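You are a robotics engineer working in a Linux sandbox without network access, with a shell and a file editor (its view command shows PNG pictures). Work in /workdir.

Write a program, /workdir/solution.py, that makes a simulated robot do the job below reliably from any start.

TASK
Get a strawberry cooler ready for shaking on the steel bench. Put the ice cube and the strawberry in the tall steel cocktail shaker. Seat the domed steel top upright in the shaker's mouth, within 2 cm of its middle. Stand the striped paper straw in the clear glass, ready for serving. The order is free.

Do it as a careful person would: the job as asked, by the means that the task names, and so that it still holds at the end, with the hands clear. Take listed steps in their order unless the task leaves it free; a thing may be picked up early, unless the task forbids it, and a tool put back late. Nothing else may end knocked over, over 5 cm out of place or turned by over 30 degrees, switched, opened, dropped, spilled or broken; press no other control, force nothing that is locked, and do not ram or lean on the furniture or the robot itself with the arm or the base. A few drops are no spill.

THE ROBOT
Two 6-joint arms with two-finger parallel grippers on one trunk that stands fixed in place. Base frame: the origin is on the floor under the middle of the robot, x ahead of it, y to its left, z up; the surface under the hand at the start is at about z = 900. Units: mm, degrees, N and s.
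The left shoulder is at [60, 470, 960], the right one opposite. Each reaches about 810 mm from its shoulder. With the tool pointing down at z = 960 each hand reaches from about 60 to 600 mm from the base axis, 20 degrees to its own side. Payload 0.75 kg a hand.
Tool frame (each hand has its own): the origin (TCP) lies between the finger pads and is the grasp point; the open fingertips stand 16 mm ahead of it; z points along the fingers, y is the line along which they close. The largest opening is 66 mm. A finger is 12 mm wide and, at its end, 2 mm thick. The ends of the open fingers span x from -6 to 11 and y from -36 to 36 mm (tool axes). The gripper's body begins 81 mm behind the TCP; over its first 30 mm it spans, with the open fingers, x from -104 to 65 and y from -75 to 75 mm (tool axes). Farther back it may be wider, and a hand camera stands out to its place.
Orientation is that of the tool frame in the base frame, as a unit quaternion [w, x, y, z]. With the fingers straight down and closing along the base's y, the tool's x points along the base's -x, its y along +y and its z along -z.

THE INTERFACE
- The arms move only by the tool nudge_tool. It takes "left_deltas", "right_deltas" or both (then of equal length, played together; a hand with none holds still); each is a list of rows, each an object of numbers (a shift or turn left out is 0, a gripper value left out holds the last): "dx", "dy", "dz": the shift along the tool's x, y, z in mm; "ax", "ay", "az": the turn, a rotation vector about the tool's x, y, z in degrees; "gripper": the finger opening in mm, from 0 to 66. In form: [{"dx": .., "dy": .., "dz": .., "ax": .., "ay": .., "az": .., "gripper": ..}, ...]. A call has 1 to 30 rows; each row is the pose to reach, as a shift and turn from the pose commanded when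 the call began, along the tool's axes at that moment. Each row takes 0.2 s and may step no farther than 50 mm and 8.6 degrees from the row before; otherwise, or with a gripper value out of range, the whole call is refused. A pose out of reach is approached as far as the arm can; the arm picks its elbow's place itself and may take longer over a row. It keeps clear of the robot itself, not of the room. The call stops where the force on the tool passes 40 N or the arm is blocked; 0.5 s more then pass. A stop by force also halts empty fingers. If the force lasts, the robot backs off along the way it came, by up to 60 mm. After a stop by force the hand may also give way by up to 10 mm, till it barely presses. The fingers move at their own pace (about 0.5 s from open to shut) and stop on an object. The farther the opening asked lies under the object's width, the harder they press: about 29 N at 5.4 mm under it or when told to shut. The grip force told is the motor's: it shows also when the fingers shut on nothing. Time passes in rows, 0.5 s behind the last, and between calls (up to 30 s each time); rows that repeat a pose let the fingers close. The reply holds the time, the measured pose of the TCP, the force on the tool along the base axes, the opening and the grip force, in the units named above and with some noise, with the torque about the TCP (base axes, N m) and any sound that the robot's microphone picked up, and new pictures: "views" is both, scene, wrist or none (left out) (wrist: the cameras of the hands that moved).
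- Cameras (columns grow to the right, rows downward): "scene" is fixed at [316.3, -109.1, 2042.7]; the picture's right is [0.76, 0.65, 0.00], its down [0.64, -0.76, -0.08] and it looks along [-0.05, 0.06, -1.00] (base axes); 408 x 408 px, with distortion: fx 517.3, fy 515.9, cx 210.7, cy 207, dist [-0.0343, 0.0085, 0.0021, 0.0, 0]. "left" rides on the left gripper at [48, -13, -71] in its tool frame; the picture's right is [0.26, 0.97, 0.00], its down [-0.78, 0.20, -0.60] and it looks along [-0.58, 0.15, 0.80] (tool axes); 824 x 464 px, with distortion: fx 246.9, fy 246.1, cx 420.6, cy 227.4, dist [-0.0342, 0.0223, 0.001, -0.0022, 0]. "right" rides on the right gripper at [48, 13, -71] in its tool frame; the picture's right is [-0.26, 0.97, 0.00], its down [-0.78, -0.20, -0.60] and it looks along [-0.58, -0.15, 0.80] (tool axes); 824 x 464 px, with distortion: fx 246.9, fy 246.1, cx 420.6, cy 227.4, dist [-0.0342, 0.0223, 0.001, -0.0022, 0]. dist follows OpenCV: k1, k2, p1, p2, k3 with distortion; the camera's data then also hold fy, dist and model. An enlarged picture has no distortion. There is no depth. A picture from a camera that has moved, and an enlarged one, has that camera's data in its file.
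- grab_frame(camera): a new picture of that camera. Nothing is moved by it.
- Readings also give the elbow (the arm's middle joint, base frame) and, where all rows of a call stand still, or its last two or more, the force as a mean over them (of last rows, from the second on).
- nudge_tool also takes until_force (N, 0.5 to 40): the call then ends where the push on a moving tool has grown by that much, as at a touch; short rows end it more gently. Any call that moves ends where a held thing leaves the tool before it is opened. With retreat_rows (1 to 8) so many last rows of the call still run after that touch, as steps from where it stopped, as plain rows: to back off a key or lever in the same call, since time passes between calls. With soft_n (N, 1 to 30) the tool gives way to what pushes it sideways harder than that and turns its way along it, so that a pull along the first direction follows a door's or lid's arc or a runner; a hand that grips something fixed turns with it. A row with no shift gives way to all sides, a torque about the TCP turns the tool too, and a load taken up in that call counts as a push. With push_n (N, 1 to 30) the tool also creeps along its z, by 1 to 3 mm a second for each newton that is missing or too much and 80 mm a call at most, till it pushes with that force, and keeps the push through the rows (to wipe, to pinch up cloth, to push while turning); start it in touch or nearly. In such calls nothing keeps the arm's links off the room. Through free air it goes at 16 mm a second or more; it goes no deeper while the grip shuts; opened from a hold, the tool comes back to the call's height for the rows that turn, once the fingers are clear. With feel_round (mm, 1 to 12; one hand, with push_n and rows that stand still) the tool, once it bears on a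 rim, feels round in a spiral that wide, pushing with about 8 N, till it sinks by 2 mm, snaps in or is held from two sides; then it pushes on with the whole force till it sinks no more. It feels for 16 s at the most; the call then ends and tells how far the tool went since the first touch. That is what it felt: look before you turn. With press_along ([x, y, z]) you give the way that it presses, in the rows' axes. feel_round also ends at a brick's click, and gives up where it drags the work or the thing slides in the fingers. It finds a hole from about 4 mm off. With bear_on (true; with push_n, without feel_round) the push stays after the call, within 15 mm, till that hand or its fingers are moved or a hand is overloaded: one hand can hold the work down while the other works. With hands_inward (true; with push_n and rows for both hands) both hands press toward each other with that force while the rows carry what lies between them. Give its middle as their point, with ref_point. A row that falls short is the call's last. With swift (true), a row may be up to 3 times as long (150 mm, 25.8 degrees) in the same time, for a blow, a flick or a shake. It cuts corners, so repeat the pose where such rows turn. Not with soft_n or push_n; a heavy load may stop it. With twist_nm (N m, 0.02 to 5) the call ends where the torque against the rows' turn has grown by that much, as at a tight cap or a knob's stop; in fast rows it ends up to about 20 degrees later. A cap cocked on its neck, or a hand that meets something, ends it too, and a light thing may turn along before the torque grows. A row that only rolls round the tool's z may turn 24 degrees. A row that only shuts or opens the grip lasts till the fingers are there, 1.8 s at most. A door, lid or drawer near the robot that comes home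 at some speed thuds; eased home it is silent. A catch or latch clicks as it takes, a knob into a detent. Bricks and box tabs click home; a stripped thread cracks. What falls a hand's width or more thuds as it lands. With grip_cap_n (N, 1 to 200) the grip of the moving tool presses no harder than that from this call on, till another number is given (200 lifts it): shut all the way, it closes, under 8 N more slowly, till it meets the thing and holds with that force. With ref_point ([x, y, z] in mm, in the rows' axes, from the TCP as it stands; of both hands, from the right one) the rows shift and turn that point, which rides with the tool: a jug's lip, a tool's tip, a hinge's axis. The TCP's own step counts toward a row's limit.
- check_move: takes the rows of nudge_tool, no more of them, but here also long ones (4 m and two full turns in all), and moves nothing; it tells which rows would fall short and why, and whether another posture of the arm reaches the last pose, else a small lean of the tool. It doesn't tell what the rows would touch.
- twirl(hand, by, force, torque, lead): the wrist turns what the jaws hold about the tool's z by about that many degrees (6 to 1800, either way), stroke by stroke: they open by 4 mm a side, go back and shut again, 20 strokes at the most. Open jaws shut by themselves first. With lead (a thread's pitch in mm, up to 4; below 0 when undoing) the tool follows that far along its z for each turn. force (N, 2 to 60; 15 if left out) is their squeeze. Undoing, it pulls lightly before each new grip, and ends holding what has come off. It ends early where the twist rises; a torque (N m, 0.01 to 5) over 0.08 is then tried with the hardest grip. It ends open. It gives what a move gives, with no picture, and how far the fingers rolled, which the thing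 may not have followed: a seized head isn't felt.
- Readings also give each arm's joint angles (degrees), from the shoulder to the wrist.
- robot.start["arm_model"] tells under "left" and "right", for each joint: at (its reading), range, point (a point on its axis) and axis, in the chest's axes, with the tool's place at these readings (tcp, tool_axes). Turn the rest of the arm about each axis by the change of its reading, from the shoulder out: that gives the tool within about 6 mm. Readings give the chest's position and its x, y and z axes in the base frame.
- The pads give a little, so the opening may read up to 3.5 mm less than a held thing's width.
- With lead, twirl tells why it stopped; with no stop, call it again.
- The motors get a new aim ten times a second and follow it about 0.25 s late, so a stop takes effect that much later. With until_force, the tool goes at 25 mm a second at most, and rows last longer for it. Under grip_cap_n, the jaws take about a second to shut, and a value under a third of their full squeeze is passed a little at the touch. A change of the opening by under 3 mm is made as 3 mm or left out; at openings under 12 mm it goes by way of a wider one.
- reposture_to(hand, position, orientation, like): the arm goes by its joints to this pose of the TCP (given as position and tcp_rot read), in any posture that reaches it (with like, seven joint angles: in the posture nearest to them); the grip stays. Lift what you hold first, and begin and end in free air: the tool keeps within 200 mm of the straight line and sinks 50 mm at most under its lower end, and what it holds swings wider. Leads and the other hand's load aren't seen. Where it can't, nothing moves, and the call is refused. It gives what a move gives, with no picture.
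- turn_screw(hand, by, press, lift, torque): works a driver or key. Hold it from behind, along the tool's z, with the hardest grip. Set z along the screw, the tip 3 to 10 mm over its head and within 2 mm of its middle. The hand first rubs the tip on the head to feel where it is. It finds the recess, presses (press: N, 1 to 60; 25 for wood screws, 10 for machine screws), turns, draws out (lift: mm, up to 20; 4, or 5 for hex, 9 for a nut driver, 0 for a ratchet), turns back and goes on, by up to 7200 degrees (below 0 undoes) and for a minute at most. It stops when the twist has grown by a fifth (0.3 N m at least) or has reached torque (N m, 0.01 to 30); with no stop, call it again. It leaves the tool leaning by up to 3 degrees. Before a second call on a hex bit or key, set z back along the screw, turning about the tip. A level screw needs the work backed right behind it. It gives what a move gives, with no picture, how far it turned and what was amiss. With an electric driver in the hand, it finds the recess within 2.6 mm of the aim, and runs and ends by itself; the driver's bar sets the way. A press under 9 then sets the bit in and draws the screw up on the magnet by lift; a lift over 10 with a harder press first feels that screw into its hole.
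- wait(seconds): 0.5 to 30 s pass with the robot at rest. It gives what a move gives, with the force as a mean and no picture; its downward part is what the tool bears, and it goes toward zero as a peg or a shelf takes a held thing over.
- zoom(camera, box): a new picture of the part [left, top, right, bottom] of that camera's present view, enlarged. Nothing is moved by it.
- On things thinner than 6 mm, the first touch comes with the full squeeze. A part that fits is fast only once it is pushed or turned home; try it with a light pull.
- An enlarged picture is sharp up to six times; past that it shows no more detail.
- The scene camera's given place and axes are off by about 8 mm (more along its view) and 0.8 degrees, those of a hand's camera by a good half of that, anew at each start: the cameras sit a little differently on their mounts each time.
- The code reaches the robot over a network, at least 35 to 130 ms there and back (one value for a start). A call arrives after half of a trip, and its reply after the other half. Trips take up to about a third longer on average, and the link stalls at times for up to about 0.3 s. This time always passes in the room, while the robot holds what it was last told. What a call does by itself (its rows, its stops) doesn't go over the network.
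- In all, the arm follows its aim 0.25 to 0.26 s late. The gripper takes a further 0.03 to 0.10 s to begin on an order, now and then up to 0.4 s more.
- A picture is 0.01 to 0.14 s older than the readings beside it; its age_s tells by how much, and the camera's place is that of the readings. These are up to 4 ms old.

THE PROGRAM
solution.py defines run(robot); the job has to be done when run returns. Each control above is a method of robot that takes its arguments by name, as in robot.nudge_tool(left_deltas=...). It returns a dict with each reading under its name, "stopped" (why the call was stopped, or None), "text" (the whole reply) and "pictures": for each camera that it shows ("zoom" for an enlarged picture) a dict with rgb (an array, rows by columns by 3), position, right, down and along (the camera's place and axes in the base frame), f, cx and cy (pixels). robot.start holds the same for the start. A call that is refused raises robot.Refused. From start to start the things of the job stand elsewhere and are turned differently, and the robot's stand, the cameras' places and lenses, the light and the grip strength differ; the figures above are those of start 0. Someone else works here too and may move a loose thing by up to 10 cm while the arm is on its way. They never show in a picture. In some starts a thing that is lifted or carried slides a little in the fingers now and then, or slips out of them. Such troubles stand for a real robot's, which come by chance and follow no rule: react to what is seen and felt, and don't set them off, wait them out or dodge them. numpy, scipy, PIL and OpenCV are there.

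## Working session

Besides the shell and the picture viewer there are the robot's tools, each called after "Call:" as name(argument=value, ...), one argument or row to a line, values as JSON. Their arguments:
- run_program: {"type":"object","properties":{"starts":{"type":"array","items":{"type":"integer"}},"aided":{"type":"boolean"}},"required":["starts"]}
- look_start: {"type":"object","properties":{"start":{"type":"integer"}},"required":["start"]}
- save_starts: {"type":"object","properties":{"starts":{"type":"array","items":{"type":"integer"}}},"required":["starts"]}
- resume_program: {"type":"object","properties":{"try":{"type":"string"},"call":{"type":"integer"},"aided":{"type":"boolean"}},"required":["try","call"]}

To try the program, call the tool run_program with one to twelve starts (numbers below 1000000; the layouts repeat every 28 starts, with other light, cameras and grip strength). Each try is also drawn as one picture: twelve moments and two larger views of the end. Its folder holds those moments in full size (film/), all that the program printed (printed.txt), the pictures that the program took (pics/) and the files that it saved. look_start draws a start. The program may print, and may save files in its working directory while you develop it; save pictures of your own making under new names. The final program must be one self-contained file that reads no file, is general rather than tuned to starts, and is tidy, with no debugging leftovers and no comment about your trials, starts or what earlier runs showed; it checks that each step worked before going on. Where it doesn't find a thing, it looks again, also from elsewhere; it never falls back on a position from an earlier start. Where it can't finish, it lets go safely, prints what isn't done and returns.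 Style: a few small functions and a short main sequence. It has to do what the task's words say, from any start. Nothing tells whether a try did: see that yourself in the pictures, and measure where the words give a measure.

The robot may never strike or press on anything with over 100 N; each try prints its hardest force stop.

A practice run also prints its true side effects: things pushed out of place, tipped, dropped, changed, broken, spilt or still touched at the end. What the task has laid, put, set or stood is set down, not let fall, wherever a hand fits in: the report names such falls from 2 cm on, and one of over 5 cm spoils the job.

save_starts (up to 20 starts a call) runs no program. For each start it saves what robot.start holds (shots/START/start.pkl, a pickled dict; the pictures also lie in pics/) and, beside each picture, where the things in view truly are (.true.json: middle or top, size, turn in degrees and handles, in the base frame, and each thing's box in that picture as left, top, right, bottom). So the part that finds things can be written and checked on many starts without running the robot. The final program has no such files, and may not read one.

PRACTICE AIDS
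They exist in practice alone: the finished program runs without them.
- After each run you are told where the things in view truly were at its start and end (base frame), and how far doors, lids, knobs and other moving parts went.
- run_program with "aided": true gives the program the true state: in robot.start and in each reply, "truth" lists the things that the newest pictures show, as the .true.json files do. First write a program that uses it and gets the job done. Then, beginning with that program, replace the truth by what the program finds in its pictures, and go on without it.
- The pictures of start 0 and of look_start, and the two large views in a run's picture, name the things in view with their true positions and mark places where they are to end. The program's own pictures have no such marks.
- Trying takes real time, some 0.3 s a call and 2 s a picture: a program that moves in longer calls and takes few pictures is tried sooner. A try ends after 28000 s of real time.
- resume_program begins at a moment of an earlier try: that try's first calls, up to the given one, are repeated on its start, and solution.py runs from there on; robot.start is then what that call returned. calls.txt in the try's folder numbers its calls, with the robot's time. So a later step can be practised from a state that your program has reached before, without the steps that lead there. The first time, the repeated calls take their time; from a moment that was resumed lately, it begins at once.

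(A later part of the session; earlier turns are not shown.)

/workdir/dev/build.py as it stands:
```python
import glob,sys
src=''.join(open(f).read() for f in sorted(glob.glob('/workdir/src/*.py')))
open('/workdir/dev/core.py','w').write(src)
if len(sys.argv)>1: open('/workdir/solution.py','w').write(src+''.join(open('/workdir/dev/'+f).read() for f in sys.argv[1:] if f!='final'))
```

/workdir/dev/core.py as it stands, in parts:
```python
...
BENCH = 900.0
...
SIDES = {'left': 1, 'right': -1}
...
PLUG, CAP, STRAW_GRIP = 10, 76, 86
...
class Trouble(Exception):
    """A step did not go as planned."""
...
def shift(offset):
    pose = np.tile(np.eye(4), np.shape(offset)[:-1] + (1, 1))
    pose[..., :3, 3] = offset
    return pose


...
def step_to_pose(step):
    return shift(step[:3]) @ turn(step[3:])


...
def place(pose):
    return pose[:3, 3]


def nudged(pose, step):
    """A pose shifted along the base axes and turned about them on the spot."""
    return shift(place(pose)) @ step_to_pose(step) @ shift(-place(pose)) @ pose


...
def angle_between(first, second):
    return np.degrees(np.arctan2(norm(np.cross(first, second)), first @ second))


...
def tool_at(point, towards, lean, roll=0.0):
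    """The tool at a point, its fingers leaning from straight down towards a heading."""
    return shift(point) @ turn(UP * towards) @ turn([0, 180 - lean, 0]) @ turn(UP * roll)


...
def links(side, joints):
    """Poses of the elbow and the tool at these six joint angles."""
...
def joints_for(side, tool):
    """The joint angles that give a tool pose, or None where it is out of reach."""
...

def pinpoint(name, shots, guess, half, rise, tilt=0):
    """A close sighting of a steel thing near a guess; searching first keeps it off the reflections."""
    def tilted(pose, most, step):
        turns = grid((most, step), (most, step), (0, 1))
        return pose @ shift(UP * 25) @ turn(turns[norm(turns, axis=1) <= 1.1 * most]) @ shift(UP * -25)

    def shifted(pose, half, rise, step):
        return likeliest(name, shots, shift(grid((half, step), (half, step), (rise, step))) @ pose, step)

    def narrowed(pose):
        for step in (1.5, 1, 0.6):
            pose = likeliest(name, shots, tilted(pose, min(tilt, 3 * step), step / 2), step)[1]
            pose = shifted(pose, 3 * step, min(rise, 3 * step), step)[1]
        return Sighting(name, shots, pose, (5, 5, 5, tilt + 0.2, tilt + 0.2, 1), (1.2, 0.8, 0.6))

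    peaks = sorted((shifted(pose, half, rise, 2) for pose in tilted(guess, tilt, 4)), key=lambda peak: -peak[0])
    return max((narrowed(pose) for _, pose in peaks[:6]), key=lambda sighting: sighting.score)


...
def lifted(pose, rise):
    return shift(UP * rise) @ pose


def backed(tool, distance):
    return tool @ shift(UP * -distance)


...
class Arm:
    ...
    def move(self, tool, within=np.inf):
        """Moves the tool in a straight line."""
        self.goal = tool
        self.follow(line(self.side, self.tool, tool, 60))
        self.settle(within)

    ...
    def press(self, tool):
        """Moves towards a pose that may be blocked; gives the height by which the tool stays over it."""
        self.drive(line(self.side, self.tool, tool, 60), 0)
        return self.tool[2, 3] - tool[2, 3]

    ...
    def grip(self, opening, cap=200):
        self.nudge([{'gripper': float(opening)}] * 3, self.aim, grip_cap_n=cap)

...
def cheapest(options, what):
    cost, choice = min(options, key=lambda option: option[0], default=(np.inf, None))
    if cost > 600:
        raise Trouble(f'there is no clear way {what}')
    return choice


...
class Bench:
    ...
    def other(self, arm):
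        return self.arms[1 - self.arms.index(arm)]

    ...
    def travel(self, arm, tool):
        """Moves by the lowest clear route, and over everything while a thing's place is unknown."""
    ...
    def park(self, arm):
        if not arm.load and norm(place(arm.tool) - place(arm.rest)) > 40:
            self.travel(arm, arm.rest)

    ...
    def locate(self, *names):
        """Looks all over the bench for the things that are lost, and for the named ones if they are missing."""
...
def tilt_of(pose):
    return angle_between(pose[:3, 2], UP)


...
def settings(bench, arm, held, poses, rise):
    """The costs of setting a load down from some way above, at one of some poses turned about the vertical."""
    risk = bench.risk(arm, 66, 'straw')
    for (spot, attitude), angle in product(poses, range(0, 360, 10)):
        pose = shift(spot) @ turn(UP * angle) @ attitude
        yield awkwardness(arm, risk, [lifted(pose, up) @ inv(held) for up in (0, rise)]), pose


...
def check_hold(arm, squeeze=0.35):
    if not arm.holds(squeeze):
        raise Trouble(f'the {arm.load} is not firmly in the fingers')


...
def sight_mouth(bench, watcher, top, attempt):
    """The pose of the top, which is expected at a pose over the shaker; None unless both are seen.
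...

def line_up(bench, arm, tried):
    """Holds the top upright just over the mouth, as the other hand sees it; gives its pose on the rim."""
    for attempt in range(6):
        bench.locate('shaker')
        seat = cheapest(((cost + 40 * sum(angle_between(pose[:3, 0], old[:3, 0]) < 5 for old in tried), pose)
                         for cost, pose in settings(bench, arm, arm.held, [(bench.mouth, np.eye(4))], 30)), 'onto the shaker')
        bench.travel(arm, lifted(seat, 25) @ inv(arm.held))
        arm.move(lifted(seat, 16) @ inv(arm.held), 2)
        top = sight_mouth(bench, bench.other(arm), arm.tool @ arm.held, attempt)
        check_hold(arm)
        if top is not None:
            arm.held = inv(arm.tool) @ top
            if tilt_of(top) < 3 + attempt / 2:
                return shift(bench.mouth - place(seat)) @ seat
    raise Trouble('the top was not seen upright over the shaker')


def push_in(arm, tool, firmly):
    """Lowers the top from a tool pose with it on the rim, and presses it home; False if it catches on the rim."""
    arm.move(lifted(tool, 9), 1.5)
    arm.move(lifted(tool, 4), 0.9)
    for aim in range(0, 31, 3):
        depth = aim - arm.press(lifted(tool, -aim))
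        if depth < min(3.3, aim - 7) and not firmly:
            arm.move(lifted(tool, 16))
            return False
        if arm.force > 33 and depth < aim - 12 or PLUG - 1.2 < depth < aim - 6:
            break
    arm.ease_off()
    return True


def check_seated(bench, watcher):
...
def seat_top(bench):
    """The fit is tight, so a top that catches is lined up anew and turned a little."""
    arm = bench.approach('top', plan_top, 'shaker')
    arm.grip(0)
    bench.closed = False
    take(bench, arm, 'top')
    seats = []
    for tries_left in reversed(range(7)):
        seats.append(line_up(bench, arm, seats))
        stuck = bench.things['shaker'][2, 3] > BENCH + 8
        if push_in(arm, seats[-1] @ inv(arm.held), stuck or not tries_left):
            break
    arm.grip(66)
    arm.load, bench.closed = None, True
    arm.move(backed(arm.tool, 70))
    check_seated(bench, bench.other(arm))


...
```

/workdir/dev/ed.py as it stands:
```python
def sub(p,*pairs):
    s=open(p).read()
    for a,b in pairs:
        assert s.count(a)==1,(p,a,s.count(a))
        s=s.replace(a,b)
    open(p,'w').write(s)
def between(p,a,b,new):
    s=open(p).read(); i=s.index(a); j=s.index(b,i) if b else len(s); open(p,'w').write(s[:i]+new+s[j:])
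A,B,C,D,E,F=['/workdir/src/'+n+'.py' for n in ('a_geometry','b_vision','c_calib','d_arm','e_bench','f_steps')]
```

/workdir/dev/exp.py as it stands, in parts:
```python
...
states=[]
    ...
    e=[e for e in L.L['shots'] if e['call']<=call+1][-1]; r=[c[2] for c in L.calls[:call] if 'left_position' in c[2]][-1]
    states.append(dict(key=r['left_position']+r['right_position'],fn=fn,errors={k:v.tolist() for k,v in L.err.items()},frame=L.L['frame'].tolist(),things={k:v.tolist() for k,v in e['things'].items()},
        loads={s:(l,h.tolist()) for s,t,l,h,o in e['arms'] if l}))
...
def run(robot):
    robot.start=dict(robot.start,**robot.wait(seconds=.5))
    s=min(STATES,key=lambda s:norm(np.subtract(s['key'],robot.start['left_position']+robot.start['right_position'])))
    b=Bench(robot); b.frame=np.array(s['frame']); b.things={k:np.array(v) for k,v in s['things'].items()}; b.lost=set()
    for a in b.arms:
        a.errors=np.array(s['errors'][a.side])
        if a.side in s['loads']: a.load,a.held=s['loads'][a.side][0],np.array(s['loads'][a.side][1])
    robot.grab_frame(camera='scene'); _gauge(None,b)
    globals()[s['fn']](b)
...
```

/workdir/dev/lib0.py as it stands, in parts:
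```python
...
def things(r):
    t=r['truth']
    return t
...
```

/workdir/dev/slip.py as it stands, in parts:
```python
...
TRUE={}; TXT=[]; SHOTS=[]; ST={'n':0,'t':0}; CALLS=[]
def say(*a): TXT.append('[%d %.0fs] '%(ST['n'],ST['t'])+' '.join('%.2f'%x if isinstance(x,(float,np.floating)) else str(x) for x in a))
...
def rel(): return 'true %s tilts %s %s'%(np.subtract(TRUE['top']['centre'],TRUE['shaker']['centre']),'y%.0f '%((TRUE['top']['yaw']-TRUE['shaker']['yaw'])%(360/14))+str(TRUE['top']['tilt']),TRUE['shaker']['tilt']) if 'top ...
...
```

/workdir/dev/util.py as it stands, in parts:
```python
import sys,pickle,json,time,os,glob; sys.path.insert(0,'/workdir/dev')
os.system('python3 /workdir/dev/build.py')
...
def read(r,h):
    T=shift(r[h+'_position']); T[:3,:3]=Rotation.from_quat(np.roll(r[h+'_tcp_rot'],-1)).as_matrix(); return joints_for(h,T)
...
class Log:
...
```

```bash
cd /workdir && cat > /tmp/e.py <<'EOF'
import sys; sys.path.insert(0,'/workdir/dev')
from ed import *
between(F,'def line_up(','def push_in(','''def next_seat(bench, arm, tried):
    """A pose of the top on the rim, turned a little from those already tried."""
    options = []
    for cost, pose in settings(bench, arm, arm.held, [(bench.mouth, np.eye(4))], 30):
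        turns = np.array([angle_between(pose[:3, 0], old[:3, 0]) for old in tried])
        options.append((cost + 40 * sum(turns < 5) + sum(turns[:1]) / 2, pose))
    return cheapest(options, 'onto the shaker')


def line_up(bench, arm, tried):
    """Holds the top upright just over the mouth, as the other hand sees it; gives its pose on the rim.

    Once there, the top stays low, as the shaker may hang from it.
    """
    for attempt in range(6):
        bench.locate('shaker')
        seat = next_seat(bench, arm, tried)
        hover = lifted(seat, 16) @ inv(arm.held)
        bench.park(bench.other(arm))
        if norm(place(hover) - place(arm.tool)) > 35:
            bench.travel(arm, lifted(hover, 9))
        arm.move(hover, 2)
        top = sight_mouth(bench, bench.other(arm), arm.tool @ arm.held, attempt + len(tried) % 3)
        check_hold(arm)
        if top is not None:
            arm.held = inv(arm.tool) @ top
            if tilt_of(top) < 3 + attempt / 2:
                return shift(bench.mouth - place(seat)) @ seat
    raise Trouble('the top was not seen upright over the shaker')


''')
sub(F,("reversed(range(7))","reversed(range(10))"),
('''        if arm.force > 33 and''','''        if depth > PLUG + 12:
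            raise Trouble('the top met no shaker')
        if arm.force > 33 and'''))
EOF
python3 /tmp/e.py; for s in 1002 1006 1005 1001; do echo == $s; grep -E "LOST|TROUBLE|pinpoint|shows|sight_straw" runs/044_start$s/trace.txt | sed -E 's/ err .*//; s/\[[0-9, ]*\] score//; s/ +/ /g; s/pinpoint //' | cut -c1-75 | head -$([ $s = 1002 -o $s = 1006 ] && echo 24 || echo 0); done
```

```text
== 1002
[72 186s] shows ice 25 True 0.07 0.71
[108 256s] shows strawberry 34 True 0.63 0.72
[141 315s] top 0.56 [ 605.2 -124. 1058.7] tilt [ 0.4 -1.3]
[141 315s] shaker 0.77 [ 607.8 -128.2 900.2] tilt [-0.2 0.1]
[141 315s] shaker 0.40 [ 610.6 -128.5 915.2] tilt [ 0. -0.3]
[166 356s] top 0.56 [ 609.7 -127.9 1058.5] tilt [ 0. -0.9]
[166 356s] shaker 0.83 [ 606.7 -127.8 900.1] tilt [-0.1 -0.1]
[166 356s] shaker 0.39 [ 607.8 -130.7 916.8] tilt [ 0.2 -0. ]
[186 389s] top 0.56 [ 605. -126.2 1055.3] tilt [ 0.9 -0.5]
[186 389s] shaker 0.68 [ 601.3 -129.8 900. ] tilt [-0. -0.]
[186 389s] shaker 0.39 [ 599.9 -130.5 912.6] tilt [ 0.2 -0. ]
[210 427s] top 0.59 [ 602.5 -128.6 1060.5] tilt [-1.9 -0.6]
[210 427s] shaker 0.88 [ 596.5 -132.4 899.9] tilt [-0.2 0.1]
[210 427s] shaker 0.40 [ 594.9 -131.7 918.3] tilt [-0.1 0. ]
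[231 462s] top 0.58 [ 594.8 -134.6 1062.2] tilt [-1. 2.5]
[231 462s] shaker 0.87 [ 595.5 -132.4 900.4] tilt [-0.3 -0. ]
[231 462s] shaker 0.30 [ 596.3 -133.9 927.7] tilt [-0. -0.]
[257 501s] top 0.63 [ 595.7 -131.8 1032.3] tilt [ 0.6 -0.8]
[257 501s] shaker 0.41 [ 596.3 -132.3 900.4] tilt [0. 0.]
[297 572s] sight_straw 0.75 vis 2.55 [ 518.1 164. 1125.3] tilt 165.43
[313 596s] sight_straw 0.66 vis 2.92 [ 515. 169.8 1000.6] tilt 31.69
== 1006
[43 136s] LOST strawberry 0.03 vis 1.00
[83 204s] shows ice 29 True 0.09 0.69
[117 268s] shows strawberry 38 True 0.73 0.60
[148 320s] top 0.56 [ 531.6 -106.2 1060.3] tilt [ 0.8 -4. ]
[148 320s] shaker 0.69 [ 535.7 -110.4 899.9] tilt [-0.4 0.2]
[148 320s] shaker 0.35 [ 539.1 -115.5 926.6] tilt [0.1 0. ]
[160 339s] top 0.56 [ 536.8 -110.5 1059. ] tilt [-3.2 0.4]
[160 339s] shaker 0.67 [ 535.6 -111.5 900. ] tilt [-0.4 0.2]
[160 339s] shaker 0.35 [ 536. -110.4 916.3] tilt [-0.1 0.1]
[188 380s] top 0.57 [ 531.5 -110.1 1056.9] tilt [ 4.2 -0.1]
[188 380s] shaker 0.67 [ 535.3 -110. 899.8] tilt [-0.1 0.1]
[188 380s] shaker 0.34 [ 534.7 -111.9 915. ] tilt [ 0.1 -0.1]
[201 402s] top 0.58 [ 535.3 -106.8 1058.9] tilt [-2.2 -0.3]
[201 402s] shaker 0.69 [ 535.3 -110.6 899.9] tilt [-0.2 0. ]
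[201 402s] shaker 0.34 [ 535.6 -111. 915.2] tilt [ 0. -0.2]
[230 446s] top 0.56 [ 535.3 -113.4 1059. ] tilt [0.4 0.2]
[230 446s] shaker 0.69 [ 535.1 -113.3 899.5] tilt [-0.1 0.2]
[230 446s] shaker 0.33 [ 537.8 -116.9 924.7] tilt [0.2 0.1]
[253 480s] top 0.62 [ 536.2 -113.3 1030.7] tilt [-0.4 -1.1]
[253 480s] shaker 0.44 [ 534.6 -112.9 899.7] tilt [ 0. -0.]
[286 539s] sight_straw 0.79 vis 2.56 [ 462.5 78.7 1123.8] tilt 166.60
[302 564s] sight_straw 0.84 vis 2.94 [457.4 78. 998.6] tilt 31.24
== 1005
== 1001
```

```bash
cd /workdir && cat > dev/x2.py <<'EOF'
def again(bench):
    arm=bench.arms[0]; arm.taken_at=tool_at([537,-152,980],17,75)
    seats=[next_seat(bench,arm,[])]
    for tries_left in reversed(range(4)):
        seats.append(line_up(bench, arm, seats))
        stuck = bench.things['shaker'][2, 3] > BENCH + 8
        say('stuck',stuck,rel())
        if push_in(arm, seats[-1] @ inv(arm.held), stuck or not tries_left):
            break
    arm.grip(66)
    arm.load, bench.closed = None, True
    arm.move(backed(arm.tool, 70))
    check_seated(bench, bench.other(arm))
EOF
python3 dev/exp.py x2.py 044_start1003:150:again
```

```text
(no output)
```

Call:
resume_program(
  try="044_start1003",
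  call=150,
  aided=true,
)

```text
start 1003: the program ran to its end; ended at 460 s after 84 calls; force stops 0; side effects: none; picture: runs/045_start1003/film.png
truly, at the start (base frame, mm): ice cube middle [472.0, -241.0, 912.0], turned 97.0 degrees; cocktail shaker middle [581.0, -8.0, 971.0], turned -87.0 degrees; hulled strawberry middle [500.0, 99.0, 916.0], turned -115.0 degrees; shaker top middle [538.0, -152.0, 946.0], turned -96.0 degrees; paper straw middle [475.0, 56.0, 904.0], turned -90.0 degrees; water glass top [617.0, 178.0, 912.0], turned -136.0 degrees; probe thermometer middle [591.0, 450.0, 909.0], turned -90.0 degrees; microwave door middle [704.0, 366.0, 1051.0], turned to -0.0 degrees (shut 0.0, open 100.0); mini oven temperature dial middle [734.0, -492.0, 1093.0], turned to 0.0 degrees (shut 0.0, open 270.0)
truly, at the end (base frame, mm): cocktail shaker middle [573.0, 9.0, 971.0], turned -95.0 degrees; shaker top middle [573.0, 9.0, 1078.0], turned -71.0 degrees; paper straw middle [475.0, 56.0, 904.0], turned -90.0 degrees; water glass top [617.0, 178.0, 912.0], turned -136.0 degrees; microwave time dial middle [677.0, 121.0, 1057.0], turned to 0.0 degrees (shut 0.0, open 330.0); microwave start button middle [686.0, 99.0, 950.0], slid to -0.0 (shut 0.0, open 2.0); microwave stop button middle [686.0, 143.0, 950.0], slid to -0.0 (shut 0.0, open 2.0); water glass middle [617.0, 178.0, 949.0], turned -136.0 degrees; mini oven door middle [749.0, -272.0, 1044.0], turned to -0.0 degrees (shut 0.0, open 88.0)
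truly, parts that move: microwave door turns from 0 (shut) to 100 (open) degrees: -0 at the start, -0 to -0 on the way, -0 at the end; mini oven temperature dial turns from 0 (shut) to 270 (open) degrees: 0 at the start, 0 to 0 on the way, 0 at the end; mini oven door turns from 0 (shut) to 88 (open) degrees: -0 at the start, -0 to -0 on the way, -0 at the end; microwave time dial turns from 0 (shut) to 330 (open) degrees: 0 at the start, 0 to 0 on the way, 0 at the end; microwave start button slides from 0 (shut) to 2 (open) mm: -0 at the start, -0 to -0 on the way, -0 at the end; mini oven timer dial turns from 0 (shut) to 270 (open) degrees: 0 at the start, 0 to 0 on the way, 0 at the end; microwave stop button slides from 0 (shut) to 2 (open) mm: -0 at the start, -0 to -0 on the way, -0 at the end; microwave turntable turns from 0 (shut) to 90 (open) degrees: 0 at the start, 0 to 0 on the way, 0 at the end
```

```bash
cd /workdir && grep -v "plan to look\|travel left" runs/045_start1003/trace.txt | sed -E 's/\[[0-9, ]*\] score//; s/ +/ /g; s/pinpoint //' | cut -c1-130 | head -44
```

```text
[2 328s] plan onto the shaker 9.22
[2 328s] plan onto the shaker 22.84
[4 334s] truth moved ice [571.0, 0.0, 925.0] [565.0, 26.0, 920.0] 90
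[4 334s] truth moved shaker [580.0, -7.0, 980.0] [563.0, 31.0, 976.0] 20
[4 334s] truth moved strawberry [571.0, -15.0, 950.0] [578.0, 9.0, 934.0] 123
[5 336s] truth moved ice [565.0, 26.0, 920.0] [568.0, 20.0, 916.0] 90
[5 336s] truth moved shaker [563.0, 31.0, 976.0] [573.0, 8.0, 971.0] 0
[5 336s] truth moved strawberry [578.0, 9.0, 934.0] [582.0, 0.0, 916.0] 108
[6 337s] move right [ 578. -8. 1137.] h20 l75 off [-0.6 0.4 0.9] [-4.3, -5.4, 1.3]
[15 349s] top 0.58 [ 580.1 -5. 1058.4] tilt [-0.4 -1.9] err [-0.4 2.2 -0.1] 1
[15 349s] shaker 0.83 [574.2 9. 899.8] tilt [-0. -0.] err [ 1.1 1.7 -0.2] 0
[15 349s] shaker 0.28 [587.2 -19.5 925.9] tilt [ 0.1 -0.1] err [ 14.3 -26.9 25.9] 0
[15 349s] confirm shaker 0.83 vis 1.97 err [ 0.9 1.6 -0.2]
[16 352s] stuck False true [ 7. -16. 134.] tilts y4 1 0
[19 357s] move right [ 573. 9. 1130.] h20 l74 off [ 0. -1. 1.] [1.3, 1.5, 4.5]
[24 366s] move right [ 573. 9. 1125.] h20 l74 off [-0.6 1. 0.4] [17.2, 22.2, 0.3]
[25 367s] press [ 573. 9. 1121.] h20 l74 off [-0.1 0.1 0.9] [16.4, 25.1, 2.7] true [ 1. 0. 119.] tilts y4 1 0
[26 369s] press [ 573. 9. 1118.] h20 l74 off [0.2 0.2 3.7] [15.1, 23.6, 2.4] true [ 1. 0. 119.] tilts y4 1 0
[27 370s] press [ 573. 9. 1115.] h20 l74 off [ 0.7 -0.1 4.9] [16.3, 22.8, 1.7] true [ 2. 0. 117.] tilts y4 1 0
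[28 372s] press [ 573. 9. 1112.] h20 l74 off [ 0.3 -1. 7.6] [15.1, 19.6, 1.4] true [ 2. -1. 116.] tilts y4 1 0
[29 373s] move right [ 573. 9. 1137.] h20 l74 off [-0.4 -0.4 0.2] [-13.7, -21.3, -5.7]
[29 373s] plan onto the shaker 26.51
[33 382s] move right [ 573. 8. 1137.] h50 l74 off [-0. -0.6 0.1] [-17.1, -14.3, -6.3]
[42 393s] top 0.61 [ 575.3 8.8 1059.9] tilt [-2.1 -0.1] err [-0.5 2.4 0.4] 2
[42 393s] shaker 0.69 [574.2 8.6 899.8] tilt [-0.2 0.1] err [ 0.9 1.4 -0.2] 0
[42 393s] shaker 0.35 [572.9 6.2 926.4] tilt [0.2 0.3] err [ 0. -0.6 26.4] 0
[42 393s] confirm shaker 0.69 vis 2.03 err [ 2.1 1. -0.4]
[43 397s] stuck False true [ 1. -1. 135.] tilts y8 2 0
[45 399s] move right [ 574. 8. 1128.] h50 l72 off [ 1.1 0.1 -1.2] [-14.5, -10.8, -5.0]
[46 401s] move right [ 574. 8. 1123.] h50 l72 off [ 0.3 0. -1.1] [23.6, 18.8, 4.5]
[47 403s] press [ 574. 8. 1119.] h50 l72 off [ 0.2 -0.2 0.5] [23.5, 18.1, 2.1] true [ 1. -1. 117.] tilts y8 1 0
[48 404s] press [ 574. 8. 1116.] h50 l72 off [-0.1 -0.1 3.5] [21.7, 17.9, 2.6] true [ 1. -1. 117.] tilts y8 1 0
[49 406s] press [ 574. 8. 1113.] h50 l72 off [ 0.3 -0.1 6.2] [-1.1, -2.6, 3.6] true [ 1. -1. 117.] tilts y8 1 0
[50 407s] press [ 574. 8. 1110.] h50 l72 off [ 0.5 -0. 9.1] [10.6, 7.3, 11.2] true [ 1. -1. 117.] tilts y8 1 0
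[51 409s] move right [ 574. 8. 1135.] h50 l72 off [-0.2 -0.3 0.8] [-17.7, -14.9, -6.9]
[51 409s] plan onto the shaker 19.91
[53 416s] move right [ 574. 8. 1135.] h40 l72 off [ 0.9 -0.7 -1.6] [20.3, 21.4, 4.1]
[62 427s] top 0.57 [ 572.2 8.4 1057.3] tilt [1.9 0.1] err [-1.4 2.2 0.8] 1
[62 427s] shaker 0.70 [571.6 10.2 900.2] tilt [ 0. -0.3] err [-0.4 2.5 0.2] 0
[62 427s] shaker 0.42 [574. 8. 925.1] tilt [-0.1 0.2] err [ 1.8 1. 25.1] 0
[62 427s] confirm shaker 0.71 vis 2.05 err [-0.4 2.6 -0.2]
[63 430s] stuck False true [ 3. -1. 132.] tilts y24 1 0
[64 431s] move right [ 572. 8. 1128.] h40 l74 off [-0. 0.4 0.5] [14.6, 18.7, 0.9]
[65 433s] move right [ 572. 8. 1123.] h40 l74 off [ 0.3 -0.6 0.1] [14.2, 17.8, 1.0]
```

```bash
cd /workdir && python3 - <<'EOF'
s=open('dev/exp.py').read()
s=s.replace("    states.append(dict(key=","""    aims={h:links(h,read(L.L['start'],h))[1] for h in SIDES}
    for k,kw,rep in L.calls[:call]:
        for h in SIDES:
            if h+'_deltas' in kw: aims[h]=links(h,read(rep,h))[1] if rep['stopped'] else aims[h]@step_to_pose(np.array([kw[h+'_deltas'][-1].get(q,0.) for q in('dx','dy','dz','ax','ay','az')]))
    states.append(dict(aims={h:joints_for(h,aims[h]).tolist() for h in SIDES},key=""")
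s=s.replace("        a.errors=np.array(s['errors'][a.side])\n","        a.errors=np.array(s['errors'][a.side]); a.aim=np.array(s['aims'][a.side])\n")
open('dev/exp.py','w').write(s)
EOF
cat > dev/x2.py <<'EOF'
def firm(bench):
    arm=bench.arms[0]; t=arm.tool; look=lambda:bench.robot.grab_frame(camera='scene')
    def P(d,yaw=0,xy=(0,0)): arm.press(nudged(t,np.r_[xy,-d,0,0,yaw]))
    say('start',rel())
    for d in (12,16,20,24,28): P(d)
    if TRUE['top']['centre'][2]<1081: return
    say('twist')
    for y in (6,12,0,-12,0): P(14,y)
    P(26)
    if TRUE['top']['centre'][2]<1081: return
    say('circle')
    for a in range(0,420,60): P(14,0,3*np.array([np.cos(np.radians(a)),np.sin(np.radians(a))]))
    P(26)
EOF
for s in 1001 1002 1003 1005 1006; do echo $s $(grep -A1 "] press" runs/044_start$s/trace.txt | grep -B1 "] move" | grep "] press" | sed 's/^\[\([0-9]*\).*/\1/'); done
```

```text
1001 143
1002 153 174 195 219
1003 149
1005 153
1006 174 214
```

```bash
cd /workdir && python3 dev/exp.py x2.py 044_start1003:149:firm 044_start1001:143:firm 044_start1002:153:firm 044_start1002:174:firm 044_start1005:153:firm 044_start1006:174:firm
```

```text
(no output)
```

Call:
resume_program(
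  try="044_start1003",
  call=149,
  aided=true,
)

```text
start 1003: the program ran to its end; ended at 357 s after 21 calls; force stops 0; side effects: shaker lid is still touched; picture: runs/046_start1003/film.png
truly, at the start (base frame, mm): ice cube middle [472.0, -241.0, 912.0], turned 97.0 degrees; cocktail shaker middle [581.0, -8.0, 971.0], turned -87.0 degrees; hulled strawberry middle [500.0, 99.0, 916.0], turned -115.0 degrees; shaker top middle [538.0, -152.0, 946.0], turned -96.0 degrees; paper straw middle [475.0, 56.0, 904.0], turned -90.0 degrees; water glass top [617.0, 178.0, 912.0], turned -136.0 degrees; probe thermometer middle [591.0, 450.0, 909.0], turned -90.0 degrees; microwave door middle [704.0, 366.0, 1051.0], turned to -0.0 degrees (shut 0.0, open 100.0); mini oven temperature dial middle [734.0, -492.0, 1093.0], turned to 0.0 degrees (shut 0.0, open 270.0)
truly, at the end (base frame, mm): ice cube middle [577.0, -5.0, 916.0], turned -27.0 degrees; cocktail shaker middle [585.0, -10.0, 971.0], turned -85.0 degrees; shaker top middle [582.0, -9.0, 1083.0], turned -80.0 degrees; paper straw middle [475.0, 56.0, 904.0], turned -90.0 degrees; water glass top [617.0, 178.0, 912.0], turned -136.0 degrees; microwave time dial middle [677.0, 121.0, 1057.0], turned to 0.0 degrees (shut 0.0, open 330.0); microwave start button middle [686.0, 99.0, 950.0], slid to -0.0 (shut 0.0, open 2.0); microwave stop button middle [686.0, 143.0, 950.0], slid to -0.0 (shut 0.0, open 2.0); water glass middle [617.0, 178.0, 949.0], turned -136.0 degrees; mini oven door middle [749.0, -272.0, 1044.0], turned to -0.0 degrees (shut 0.0, open 88.0); microwave door middle [704.0, 366.0, 1051.0], turned to -0.0 degrees (shut 0.0, open 100.0)
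truly, parts that move: microwave door turns from 0 (shut) to 100 (open) degrees: -0 at the start, -0 to -0 on the way, -0 at the end; mini oven temperature dial turns from 0 (shut) to 270 (open) degrees: 0 at the start, 0 to 0 on the way, 0 at the end; mini oven door turns from 0 (shut) to 88 (open) degrees: -0 at the start, -0 to -0 on the way, -0 at the end; microwave time dial turns from 0 (shut) to 330 (open) degrees: 0 at the start, 0 to 0 on the way, 0 at the end; microwave start button slides from 0 (shut) to 2 (open) mm: -0 at the start, -0 to -0 on the way, -0 at the end; mini oven timer dial turns from 0 (shut) to 270 (open) degrees: 0 at the start, 0 to 0 on the way, 0 at the end; microwave stop button slides from 0 (shut) to 2 (open) mm: -0 at the start, -0 to -0 on the way, -0 at the end; microwave turntable turns from 0 (shut) to 90 (open) degrees: 0 at the start, 0 to 0 on the way, 0 at the end
```

Call:
resume_program(
  try="044_start1001",
  call=143,
  aided=true,
)

```text
start 1001: the program ran to its end; ended at 338 s after 21 calls; force stops 0; side effects: shaker lid is still touched; picture: runs/047_start1001/film.png
truly, at the start (base frame, mm): ice cube middle [421.0, -250.0, 912.0], turned -37.0 degrees; cocktail shaker middle [408.0, -109.0, 971.0], turned -92.0 degrees; hulled strawberry middle [274.0, -202.0, 916.0], turned -175.0 degrees; shaker top middle [370.0, -385.0, 946.0], turned 55.0 degrees; paper straw middle [317.0, 2.0, 904.0], turned -91.0 degrees; water glass top [379.0, 110.0, 912.0], turned 93.0 degrees; probe thermometer middle [441.0, 394.0, 909.0], turned -91.0 degrees; microwave door middle [552.0, 307.0, 1051.0], turned to 0.0 degrees (shut 0.0, open 100.0); mini oven door middle [586.0, -331.0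, 1044.0], turned to -0.0 degrees (shut 0.0, open 88.0); mini oven temperature dial middle [566.0, -551.0, 1093.0], turned to 0.0 degrees (shut 0.0, open 270.0); soup bowl middle [396.0, 795.0, 926.0], turned -90.0 degrees; water glass middle [379.0, 110.0, 949.0], turned 93.0 degrees; mini oven timer dial middle [566.0, -551.0, 994.0], turned to 0.0 degrees (shut 0.0, open 270.0); microwave time dial middle [521.0, 63.0, 1057.0], turned to 0.0 degrees (shut 0.0, open 330.0)
truly, at the end (base frame, mm): cocktail shaker middle [410.0, -110.0, 972.0], turned -89.0 degrees; shaker top middle [412.0, -109.0, 1084.0], turned 95.0 degrees; paper straw middle [317.0, 2.0, 904.0], turned -91.0 degrees; water glass top [379.0, 110.0, 912.0], turned 93.0 degrees; microwave time dial middle [521.0, 63.0, 1057.0], turned to 0.0 degrees (shut 0.0, open 330.0); water glass middle [379.0, 110.0, 949.0], turned 93.0 degrees; mini oven door middle [586.0, -331.0, 1044.0], turned to -0.0 degrees (shut 0.0, open 88.0); microwave door middle [552.0, 307.0, 1051.0], turned to 0.0 degrees (shut 0.0, open 100.0)
truly, parts that move: microwave door turns from 0 (shut) to 100 (open) degrees: 0 at the start, 0 to 0 on the way, 0 at the end; mini oven door turns from 0 (shut) to 88 (open) degrees: -0 at the start, -0 to -0 on the way, -0 at the end; mini oven temperature dial turns from 0 (shut) to 270 (open) degrees: 0 at the start, 0 to 0 on the way, 0 at the end; mini oven timer dial turns from 0 (shut) to 270 (open) degrees: 0 at the start, 0 to 0 on the way, 0 at the end; microwave time dial turns from 0 (shut) to 330 (open) degrees: 0 at the start, 0 to 0 on the way, 0 at the end; microwave turntable turns from 0 (shut) to 90 (open) degrees: 0 at the start, 0 to 0 on the way, 0 at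 the end
```

Call:
resume_program(
  try="044_start1002",
  call=153,
  aided=true,
)

```text
start 1002: the program ran to its end; ended at 370 s after 21 calls; force stops 0; side effects: shaker lid is still touched; picture: runs/048_start1002/film.png
truly, at the start (base frame, mm): ice cube middle [503.0, -298.0, 912.0], turned 46.0 degrees; cocktail shaker middle [602.0, -129.0, 971.0], turned -62.0 degrees; hulled strawberry middle [443.0, -169.0, 916.0], turned -154.0 degrees; shaker top middle [609.0, -360.0, 946.0], turned 21.0 degrees; paper straw middle [489.0, 16.0, 904.0], turned -93.0 degrees; water glass top [540.0, 161.0, 912.0], turned -40.0 degrees; probe thermometer middle [625.0, 404.0, 909.0], turned -93.0 degrees; mini oven temperature dial middle [720.0, -544.0, 1093.0], turned to 0.0 degrees (shut 0.0, open 270.0)
truly, at the end (base frame, mm): cocktail shaker middle [606.0, -132.0, 971.0], turned -60.0 degrees; shaker top middle [607.0, -132.0, 1086.0], turned 15.0 degrees; paper straw middle [489.0, 16.0, 904.0], turned -93.0 degrees; water glass top [540.0, 161.0, 912.0], turned -40.0 degrees; microwave time dial middle [694.0, 71.0, 1057.0], turned to 0.0 degrees (shut 0.0, open 330.0); mini oven door middle [746.0, -325.0, 1044.0], turned to -0.0 degrees (shut 0.0, open 88.0); microwave start button middle [702.0, 49.0, 950.0], slid to -0.0 (shut 0.0, open 2.0); microwave stop button middle [704.0, 93.0, 950.0], slid to -0.0 (shut 0.0, open 2.0); water glass middle [540.0, 161.0, 949.0], turned -40.0 degrees; mini oven temperature dial middle [720.0, -544.0, 1093.0], turned to 0.0 degrees (shut 0.0, open 270.0); mini oven timer dial middle [720.0, -544.0, 994.0], turned to 0.0 degrees (shut 0.0, open 270.0)
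truly, parts that move: mini oven temperature dial turns from 0 (shut) to 270 (open) degrees: 0 at the start, 0 to 0 on the way, 0 at the end; mini oven door turns from 0 (shut) to 88 (open) degrees: -0 at the start, -0 to -0 on the way, -0 at the end; microwave time dial turns from 0 (shut) to 330 (open) degrees: 0 at the start, 0 to 0 on the way, 0 at the end; mini oven timer dial turns from 0 (shut) to 270 (open) degrees: 0 at the start, 0 to 0 on the way, 0 at the end; microwave start button slides from 0 (shut) to 2 (open) mm: -0 at the start, -0 to -0 on the way, -0 at the end; microwave stop button slides from 0 (shut) to 2 (open) mm: -0 at the start, -0 to -0 on the way, -0 at the end; microwave door turns from 0 (shut) to 100 (open) degrees: 0 at the start, 0 to 0 on the way, 0 at the end; microwave turntable turns from 0 (shut) to 90 (open) degrees: 0 at the start, 0 to 0 on the way, 0 at the end
```

Call:
resume_program(
  try="044_start1005",
  call=153,
  aided=true,
)

```text
start 1005: the program ran to its end; ended at 353 s after 21 calls; force stops 0; side effects: shaker lid is still touched; picture: runs/049_start1005/film.png
truly, at the start (base frame, mm): ice cube middle [291.0, -40.0, 912.0], turned -100.0 degrees; cocktail shaker middle [408.0, -63.0, 971.0], turned -82.0 degrees; hulled strawberry middle [327.0, -93.0, 916.0], turned 7.0 degrees; shaker top middle [477.0, -210.0, 946.0], turned -19.0 degrees; paper straw middle [315.0, 78.0, 904.0], turned -84.0 degrees; water glass top [359.0, 201.0, 912.0], turned -25.0 degrees; microwave door middle [509.0, 411.0, 1051.0], turned to 0.0 degrees (shut 0.0, open 100.0); probe thermometer middle [388.0, 483.0, 909.0], turned -84.0 degrees; mini oven temperature dial middle [632.0,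 -438.0, 1093.0], turned to 0.0 degrees (shut 0.0, open 270.0); water glass middle [359.0, 201.0, 949.0], turned -25.0 degrees; mini oven timer dial middle [632.0, -438.0, 994.0], turned to 0.0 degrees (shut 0.0, open 270.0); microwave time dial middle [509.0, 165.0, 1057.0], turned to 0.0 degrees (shut 0.0, open 330.0); microwave stop button middle [516.0, 188.0, 950.0], slid to -0.0 (shut 0.0, open 2.0); mini oven door middle [624.0, -218.0, 1044.0], turned to -0.0 degrees (shut 0.0, open 88.0); microwave start button middle [520.0, 144.0, 950.0], slid to -0.0 (shut 0.0, open 2.0); microwave turntable middle [689.0, 421.0, 949.0], turned to 0.0 degrees (shut 0.0, open 90.0)
truly, at the end (base frame, mm): ice cube middle [413.0, -61.0, 917.0], turned -30.0 degrees; cocktail shaker middle [411.0, -63.0, 972.0], turned -82.0 degrees; hulled strawberry middle [413.0, -50.0, 945.0], turned 0.0 degrees; shaker top middle [413.0, -64.0, 1085.0], turned -24.0 degrees; paper straw middle [315.0, 78.0, 904.0], turned -84.0 degrees; water glass top [359.0, 201.0, 912.0], turned -25.0 degrees; microwave time dial middle [509.0, 165.0, 1057.0], turned to 0.0 degrees (shut 0.0, open 330.0); mini oven door middle [624.0, -218.0, 1044.0], turned to -0.0 degrees (shut 0.0, open 88.0); microwave start button middle [520.0, 144.0, 950.0], slid to -0.0 (shut 0.0, open 2.0); water glass middle [359.0, 201.0, 949.0], turned -25.0 degrees; microwave stop button middle [516.0, 188.0, 950.0], slid to -0.0 (shut 0.0, open 2.0); mini oven temperature dial middle [632.0, -438.0, 1093.0], turned to 0.0 degrees (shut 0.0, open 270.0)
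truly, parts that move: microwave door turns from 0 (shut) to 100 (open) degrees: 0 at the start, 0 to 0 on the way, 0 at the end; mini oven temperature dial turns from 0 (shut) to 270 (open) degrees: 0 at the start, 0 to 0 on the way, 0 at the end; mini oven timer dial turns from 0 (shut) to 270 (open) degrees: 0 at the start, 0 to 0 on the way, 0 at the end; microwave time dial turns from 0 (shut) to 330 (open) degrees: 0 at the start, 0 to 0 on the way, 0 at the end; microwave stop button slides from 0 (shut) to 2 (open) mm: -0 at the start, -0 to -0 on the way, -0 at the end; mini oven door turns from 0 (shut) to 88 (open) degrees: -0 at the start, -0 to -0 on the way, -0 at the end; microwave start button slides from 0 (shut) to 2 (open) mm: -0 at the start, -0 to -0 on the way, -0 at the end; microwave turntable turns from 0 (shut) to 90 (open) degrees: 0 at the start, 0 to 0 on the way, 0 at the end
```

Call:
resume_program(
  try="044_start1006",
  call=174,
  aided=true,
)

```text
start 1006: the program ran to its end; ended at 394 s after 21 calls; force stops 0; side effects: shaker lid is still touched; picture: runs/050_start1006/film.png
truly, at the start (base frame, mm): ice cube middle [460.0, -53.0, 912.0], turned -117.0 degrees; cocktail shaker middle [542.0, -109.0, 971.0], turned -62.0 degrees; hulled strawberry middle [442.0, -104.0, 916.0], turned 28.0 degrees; shaker top middle [475.0, -297.0, 946.0], turned 142.0 degrees; paper straw middle [405.0, -10.0, 904.0], turned -96.0 degrees; water glass top [494.0, 72.0, 912.0], turned 77.0 degrees; mini oven temperature dial middle [609.0, -581.0, 1093.0], turned to 0.0 degrees (shut 0.0, open 270.0); probe thermometer middle [560.0, 371.0, 909.0], turned -96.0 degrees; mini oven timer dial middle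 [609.0, -581.0, 994.0], turned to 0.0 degrees (shut 0.0, open 270.0); mini oven door middle [646.0, -364.0, 1044.0], turned to -0.0 degrees (shut 0.0, open 88.0); microwave door middle [664.0, 276.0, 1051.0], turned to 0.0 degrees (shut 0.0, open 100.0)
truly, at the end (base frame, mm): ice cube middle [533.0, -112.0, 917.0], turned -111.0 degrees; cocktail shaker middle [537.0, -114.0, 972.0], turned -65.0 degrees; hulled strawberry middle [537.0, -123.0, 945.0], turned 14.0 degrees; shaker top middle [536.0, -110.0, 1086.0], turned 177.0 degrees; paper straw middle [405.0, -10.0, 904.0], turned -96.0 degrees; water glass top [494.0, 72.0, 912.0], turned 77.0 degrees; microwave time dial middle [613.0, 35.0, 1057.0], turned to 0.0 degrees (shut 0.0, open 330.0); microwave start button middle [620.0, 12.0, 950.0], slid to -0.0 (shut 0.0, open 2.0); microwave stop button middle [624.0, 56.0, 950.0], slid to -0.0 (shut 0.0, open 2.0); water glass middle [494.0, 72.0, 949.0], turned 77.0 degrees; mini oven door middle [646.0, -364.0, 1044.0], turned to -0.0 degrees (shut 0.0, open 88.0); microwave door middle [664.0, 276.0, 1051.0], turned to 0.0 degrees (shut 0.0, open 100.0)
truly, parts that move: mini oven temperature dial turns from 0 (shut) to 270 (open) degrees: 0 at the start, 0 to 0 on the way, 0 at the end; mini oven timer dial turns from 0 (shut) to 270 (open) degrees: 0 at the start, 0 to 0 on the way, 0 at the end; mini oven door turns from 0 (shut) to 88 (open) degrees: -0 at the start, -0 to -0 on the way, -0 at the end; microwave door turns from 0 (shut) to 100 (open) degrees: 0 at the start, 0 to 0 on the way, 0 at the end; microwave time dial turns from 0 (shut) to 330 (open) degrees: 0 at the start, 0 to 0 on the way, 0 at the end; microwave start button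 slides from 0 (shut) to 2 (open) mm: -0 at the start, -0 to -0 on the way, -0 at the end; microwave stop button slides from 0 (shut) to 2 (open) mm: -0 at the start, -0 to -0 on the way, -0 at the end; microwave turntable turns from 0 (shut) to 90 (open) degrees: 0 at the start, 0 to 0 on the way, 0 at the end
```

```bash
cd /workdir && cat > dev/rel.sh <<'EOF'
for d in "$@"; do for f in runs/${d}_*/trace.txt; do echo "$(basename $(dirname $f)): $(grep -E "press|start|twist|circle|phase" $f | sed -E 's/.*true \[ *([^]]*)\] tilts (.*)/\1 \2 |/; s/^\[[^]]*\] //; s/\.//g; s/ +/ /g' | tr '\n' ' ')"; done; done
EOF
sh dev/rel.sh 046 047 048 049 050
```

```text
046_start1003: 0 0 115 y5 3 0 | -1 1 114 y5 4 0 | 0 1 114 y5 4 0 | -2 1 114 y5 5 0 | -1 0 114 y5 5 0 | -2 1 114 y5 5 0 | twist -1 2 113 y6 7 1 | -2 1 113 y5 7 1 | -4 2 113 y5 8 0 | -4 1 113 y5 8 0 | -3 1 113 y5 7 0 | -3 1 112 y5 8 0 | circle -2 1 113 y5 7 1 | -2 2 113 y5 7 1 | -3 2 112 y5 8 0 | -5 0 113 y5 8 1 | -4 -1 113 y5 8 1 | -2 0 113 y5 7 1 | -2 0 113 y5 7 1 | -3 1 112 y5 7 0 | 
047_start1001: 1 1 115 y4 3 1 | -1 0 115 y4 3 0 | 1 0 115 y4 4 1 | 1 0 115 y4 4 1 | 0 0 114 y4 4 1 | 1 1 113 y5 5 2 | twist 2 1 113 y4 5 2 | 1 2 113 y5 5 2 | 1 1 113 y5 5 2 | -1 -2 113 y4 5 3 | 1 1 113 y4 5 2 | 1 1 112 y5 5 2 | circle 3 0 113 y4 5 3 | 2 1 113 y5 5 3 | 2 1 112 y5 6 2 | 0 1 112 y5 5 2 | 1 -1 113 y4 5 3 | 2 -1 113 y5 4 3 | 2 -2 113 y4 4 3 | 2 1 112 y4 5 2 | 
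048_start1002: 2 -1 116 y25 2 0 | 5 -2 115 y25 3 2 | 4 -1 115 y25 3 1 | 3 0 116 y25 3 1 | 3 -1 116 y25 3 1 | 3 -1 116 y25 3 1 | twist 4 -1 116 y25 3 1 | 4 1 116 y25 3 1 | 1 -2 116 y25 4 1 | 1 -1 116 y24 5 0 | 0 -1 116 y25 5 0 | 1 1 116 y25 5 0 | circle 2 0 116 y25 4 1 | 2 1 116 y25 4 1 | 0 0 116 y25 5 0 | 0 -1 116 y25 5 0 | -1 -1 116 y25 5 0 | 0 -1 116 y25 4 1 | 2 -1 115 y24 3 2 | 1 0 115 y24 4 1 | 
049_start1005: 3 0 116 y6 2 1 | 1 -2 116 y6 2 1 | 3 -1 114 y7 3 2 | 2 -2 114 y7 3 2 | 3 -1 114 y7 3 2 | 3 -1 114 y7 4 3 | twist 2 0 114 y6 4 3 | 3 1 114 y7 4 2 | 3 -1 113 y7 4 2 | 0 -4 114 y6 5 2 | 2 -3 114 y7 4 2 | 2 -2 114 y7 4 2 | circle 3 -2 114 y6 4 3 | 3 0 114 y6 4 2 | 2 0 113 y7 4 2 | 1 -1 113 y6 4 2 | 1 -2 113 y6 4 2 | 2 -2 113 y6 4 2 | 3 -1 114 y7 4 3 | 2 -1 113 y7 4 2 | 
050_start1006: -2 1 117 y12 3 0 | -2 0 117 y11 2 1 | -1 2 116 y11 3 1 | -1 2 113 y11 7 2 | 0 2 113 y11 7 2 | 0 3 113 y11 7 2 | twist -1 1 113 y11 7 2 | -1 1 114 y12 7 2 | 0 3 113 y11 8 2 | 2 5 113 y10 9 2 | 2 5 113 y11 8 1 | 1 4 114 y11 8 1 | circle 2 5 114 y11 9 1 | 1 5 113 y11 9 2 | 1 6 113 y11 9 2 | -1 4 114 y11 7 3 | -2 3 114 y11 7 3 | 0 4 113 y11 8 2 | 2 6 113 y10 9 1 | -1 4 114 y11 7 2 | 
```

```bash
cd /workdir/dev && cat > t45.py <<'EOF'
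from util import *
import re
np.set_printoptions(precision=2)
def hist(run,h='right'):
    L=Log(run); aim=links(h,read(L.L['start'],h))[1]; out={}
    for n,(k,kw,rep) in enumerate(L.calls,1):
        if h+'_deltas' in kw:
            aim=links(h,read(rep,h))[1] if rep['stopped'] else aim@step_to_pose(np.array([kw[h+'_deltas'][-1].get(q,0.) for q in('dx','dy','dz','ax','ay','az')]))
            out[n]=(joints_for(h,aim),read(rep,h))
    return out
if __name__=='__main__':
  for run,a,b in (('044_start1002',142,153),('044_start1001',131,143),('044_start1005',145,153)):
    H=hist(run); p=None
    for n,(A,J) in H.items():
        if a<=n<=b: print(n,'daim',(100*(A-p[0])).round().astype(int),'dj',(100*(J-p[1])).round().astype(int),'lead',(100*(A-J)).round().astype(int))
        p=A,J
    print()
EOF
python3 t45.py
```

```text
143 daim [ -46  327  117  -64 -103  -71] dj [-30  68 118 -50 -71 -90] lead [-19 -21  52  28 -51 -19]
144 daim [  30 -321    0  -16  -13   21] dj [  7 -74  28   4 -10 -19] lead [   5 -267   24    8  -54   21]
145 daim [   8  275  103  -31 -105   46] dj [  5  49  54  -3 -92   1] lead [  7 -41  73 -20 -67  65]
146 daim [   4 -271   14  -25  -11   40] dj [  14  -24   44 -112  -15  142] lead [  -4 -288   44   67  -63  -37]
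147 daim [-29 -11 -98  43   0 -74] dj [ -10  -51   12   82  -29 -103] lead [ -23 -249  -67   28  -33   -8]
148 daim [  0 254 -25  -3  30  34] dj [  2  23 -84 -41  25  54] lead [-25 -17  -7  66 -29 -28]
149 daim [  0   8 107  -1   0 -21] dj [ -6  15  48  28   6 -34] lead [-18 -24  52  37 -35 -15]
150 daim [  23 -241   82    0 -108    9] dj [  5   4  57  32 -66 -48] lead [  -1 -269   77    4  -77   41]
151 daim [  0  -1  60   7 -58  10] dj [ -2 -23  58   7 -62  -5] lead [   1 -247   79    5  -73   56]
152 daim [  0 235  59  -8 -58  10] dj [  12  -14   63 -108 -107  120] lead [-11   2  74 104 -23 -54]
153 daim [-22   0  57 -30 -57  12] dj [ -2   3  14   5 -41 -47] lead [-31  -1 117  69 -39   5]

132 daim [ 133  229   82 -296   -9  125] dj [  90   44   84 -239   -3   67] lead [ 21  49 -19 -31   0  42]
133 daim [   0 -247    0   82   -5    0] dj [ 20 -25   3  26  19  49] lead [   1 -174  -22   25  -24   -6]
134 daim [-37 234 -70   8 -18 -51] dj [-15  29 -30   8 -37 -12] lead [-21  30 -61  25  -5 -45]
135 daim [  -3 -230   68    0   30  -25] dj [ -1 -23 -11 -32  46  -4] lead [ -23 -177   18   57  -21  -66]
136 daim [   0  -15  140    4 -122  -24] dj [  -5  -38  163   38 -129  -78] lead [ -18 -154   -5   22  -14  -12]
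137 daim [  0 214 -76   0  -4  99] dj [ -3   3  14  -3 -15  94] lead [-15  58 -95  24  -4  -7]
138 daim [ 40  14 -18   0   2 -67] dj [ 23  56 -87 -18  22 -15] lead [  2  16 -26  42 -24 -59]
139 daim [ -43 -212   86   -1    4  -24] dj [-14 -11  27  10  17 -64] lead [ -27 -185   33   31  -38  -18]
140 daim [  -4  -27  113    6 -102   55] dj [ -9 -43 122   9 -86  54] lead [ -22 -170   24   29  -54  -17]
141 daim [  0   0  66   0 -59 -37] dj [ -4 -27  62   4 -86 -19] lead [ -18 -143   28   25  -27  -35]
142 daim [ 33 192  65   0 -59  -1] dj [ -2  -4  45   0 -70 -65] lead [ 17  53  48  25 -16  29]
143 daim [  0  -5  64   0 -59  34] dj [ -1 -12  39   0 -74  -9] lead [18 60 73 25 -1 72]

146 daim [  56  422 -383 -162  349   -8] dj [  15  191 -249 -131  254  -12] lead [ -6   5 -90  60  19 -35]
147 daim [   7 -247  -26  -18   32    0] dj [  29   -5 -109  -46  103   18] lead [ -28 -236   -7   89  -52  -53]
148 daim [-35  -5 119  11 -74  -1] dj [-19 -31  92  31 -83 -28] lead [ -44 -210   21   68  -44  -26]
149 daim [  0 226 107   2 -85   3] dj [  -8    1  132    8 -120   -2] lead [-36  15  -4  63  -9 -22]
150 daim [  22 -238   73  -15  -52   10] dj [  3  -8  44 -31 -13  10] lead [ -17 -215   25   79  -48  -21]
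151 daim [  0  -8  69   2 -61   1] dj [ -2   6  21   1 -27  -1] lead [ -15 -230   73   81  -83  -19]
152 daim [  0  -8  68  -1 -61   1] dj [ -1 -47  90   3 -95  -5] lead [ -14 -191   52   77  -48  -12]
153 daim [  0 223  67  -1 -60   1] dj [ -3 -13  47 -17 -88 -19] lead [-11  46  72  93 -20   8]
```

```bash
cd /workdir && for r in 046_start1003 047_start1001; do grep press runs/$r/trace.txt | head -5 | sed -E 's/.*off//; s/ +/ /g'; done; grep "] press" runs/044_start1002/trace.txt | tail -11 | sed -E 's/.*off//; s/ +/ /g'; grep -h "stuck\|pinpoint shaker" runs/0[34][0-9]_*/trace.txt | grep -E "score 0.[5-9].* 9[12][0-9]\.[0-9 ]\] tilt" | cut -c1-120 | head
```

```text
 [ 0. 0.8 11.6] [4.2, 6.2, 9.5] true [ -1. 1. 114.] tilts y5 4 0
 [-0.5 0.7 15.2] [4.9, 8.4, 11.0] true [ 0. 1. 114.] tilts y5 4 0
 [-0.9 0.7 18.9] [4.4, 9.8, 12.6] true [ -2. 1. 114.] tilts y5 5 0
 [-2. -0.3 22.8] [6.5, 10.3, 12.4] true [ -1. 0. 114.] tilts y5 5 0
 [-2.2 -0.7 26.6] [5.0, 8.7, 14.3] true [ -2. 1. 114.] tilts y5 5 0
 [-3.2 -1.1 12. ] [10.9, 12.4, 13.4] true [ -1. 0. 115.] tilts y4 3 0
 [-0.5 -0.4 15.1] [7.0, 9.2, 20.6] true [ 1. 0. 115.] tilts y4 4 1
 [-0.7 -1.5 19.1] [7.0, 9.8, 24.0] true [ 1. 0. 115.] tilts y4 4 1
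 [-2. -2.1 22.2] [10.1, 9.4, 27.8] true [ 0. 0. 114.] tilts y4 4 1
 [-0.1 -0. 25.4] [7.7, 7.3, 27.0] true [ 1. 1. 113.] tilts y5 5 2
 [-0.2 0.4 2.5] [21.1, 15.9, 6.2] 
 [-0.4 0.3 5. ] [16.5, 15.7, 5.1] 
 [0.1 0.7 6.4] [-1.9, 0.0, 5.4] 
 [ 0.5 -0.3 6.6] [5.7, 5.9, 10.6] 
 [0.1 0.2 8.5] [-0.3, 2.0, 8.7] 
 [0.6 0.4 8.6] [7.0, 8.3, 12.1] 
 [ 1.1 0.2 11.3] [11.6, 11.8, 15.6] 
 [ 0.9 0.1 14. ] [12.3, 11.1, 18.4] 
 [-0. 0.4 16.9] [11.4, 12.2, 18.9] 
 [-0.2 -0.9 19.8] [-3.5, -2.1, 8.4] 
 [ 0.1 -1.3 22.6] [11.4, 9.0, 19.6] 
[162 313s] pinpoint shaker [52, 54, 56] score 0.50 [ 519.  -187.8  912.6] tilt [-0.1  0. ] err [ 2.4 -1.7 12.6] 0
[191 359s] pinpoint shaker [64, 66, 68] score 0.50 [ 523.6 -191.3  914.7] tilt [-0.  -0.1] err [ 3.  -2.4 14.7] 0
```

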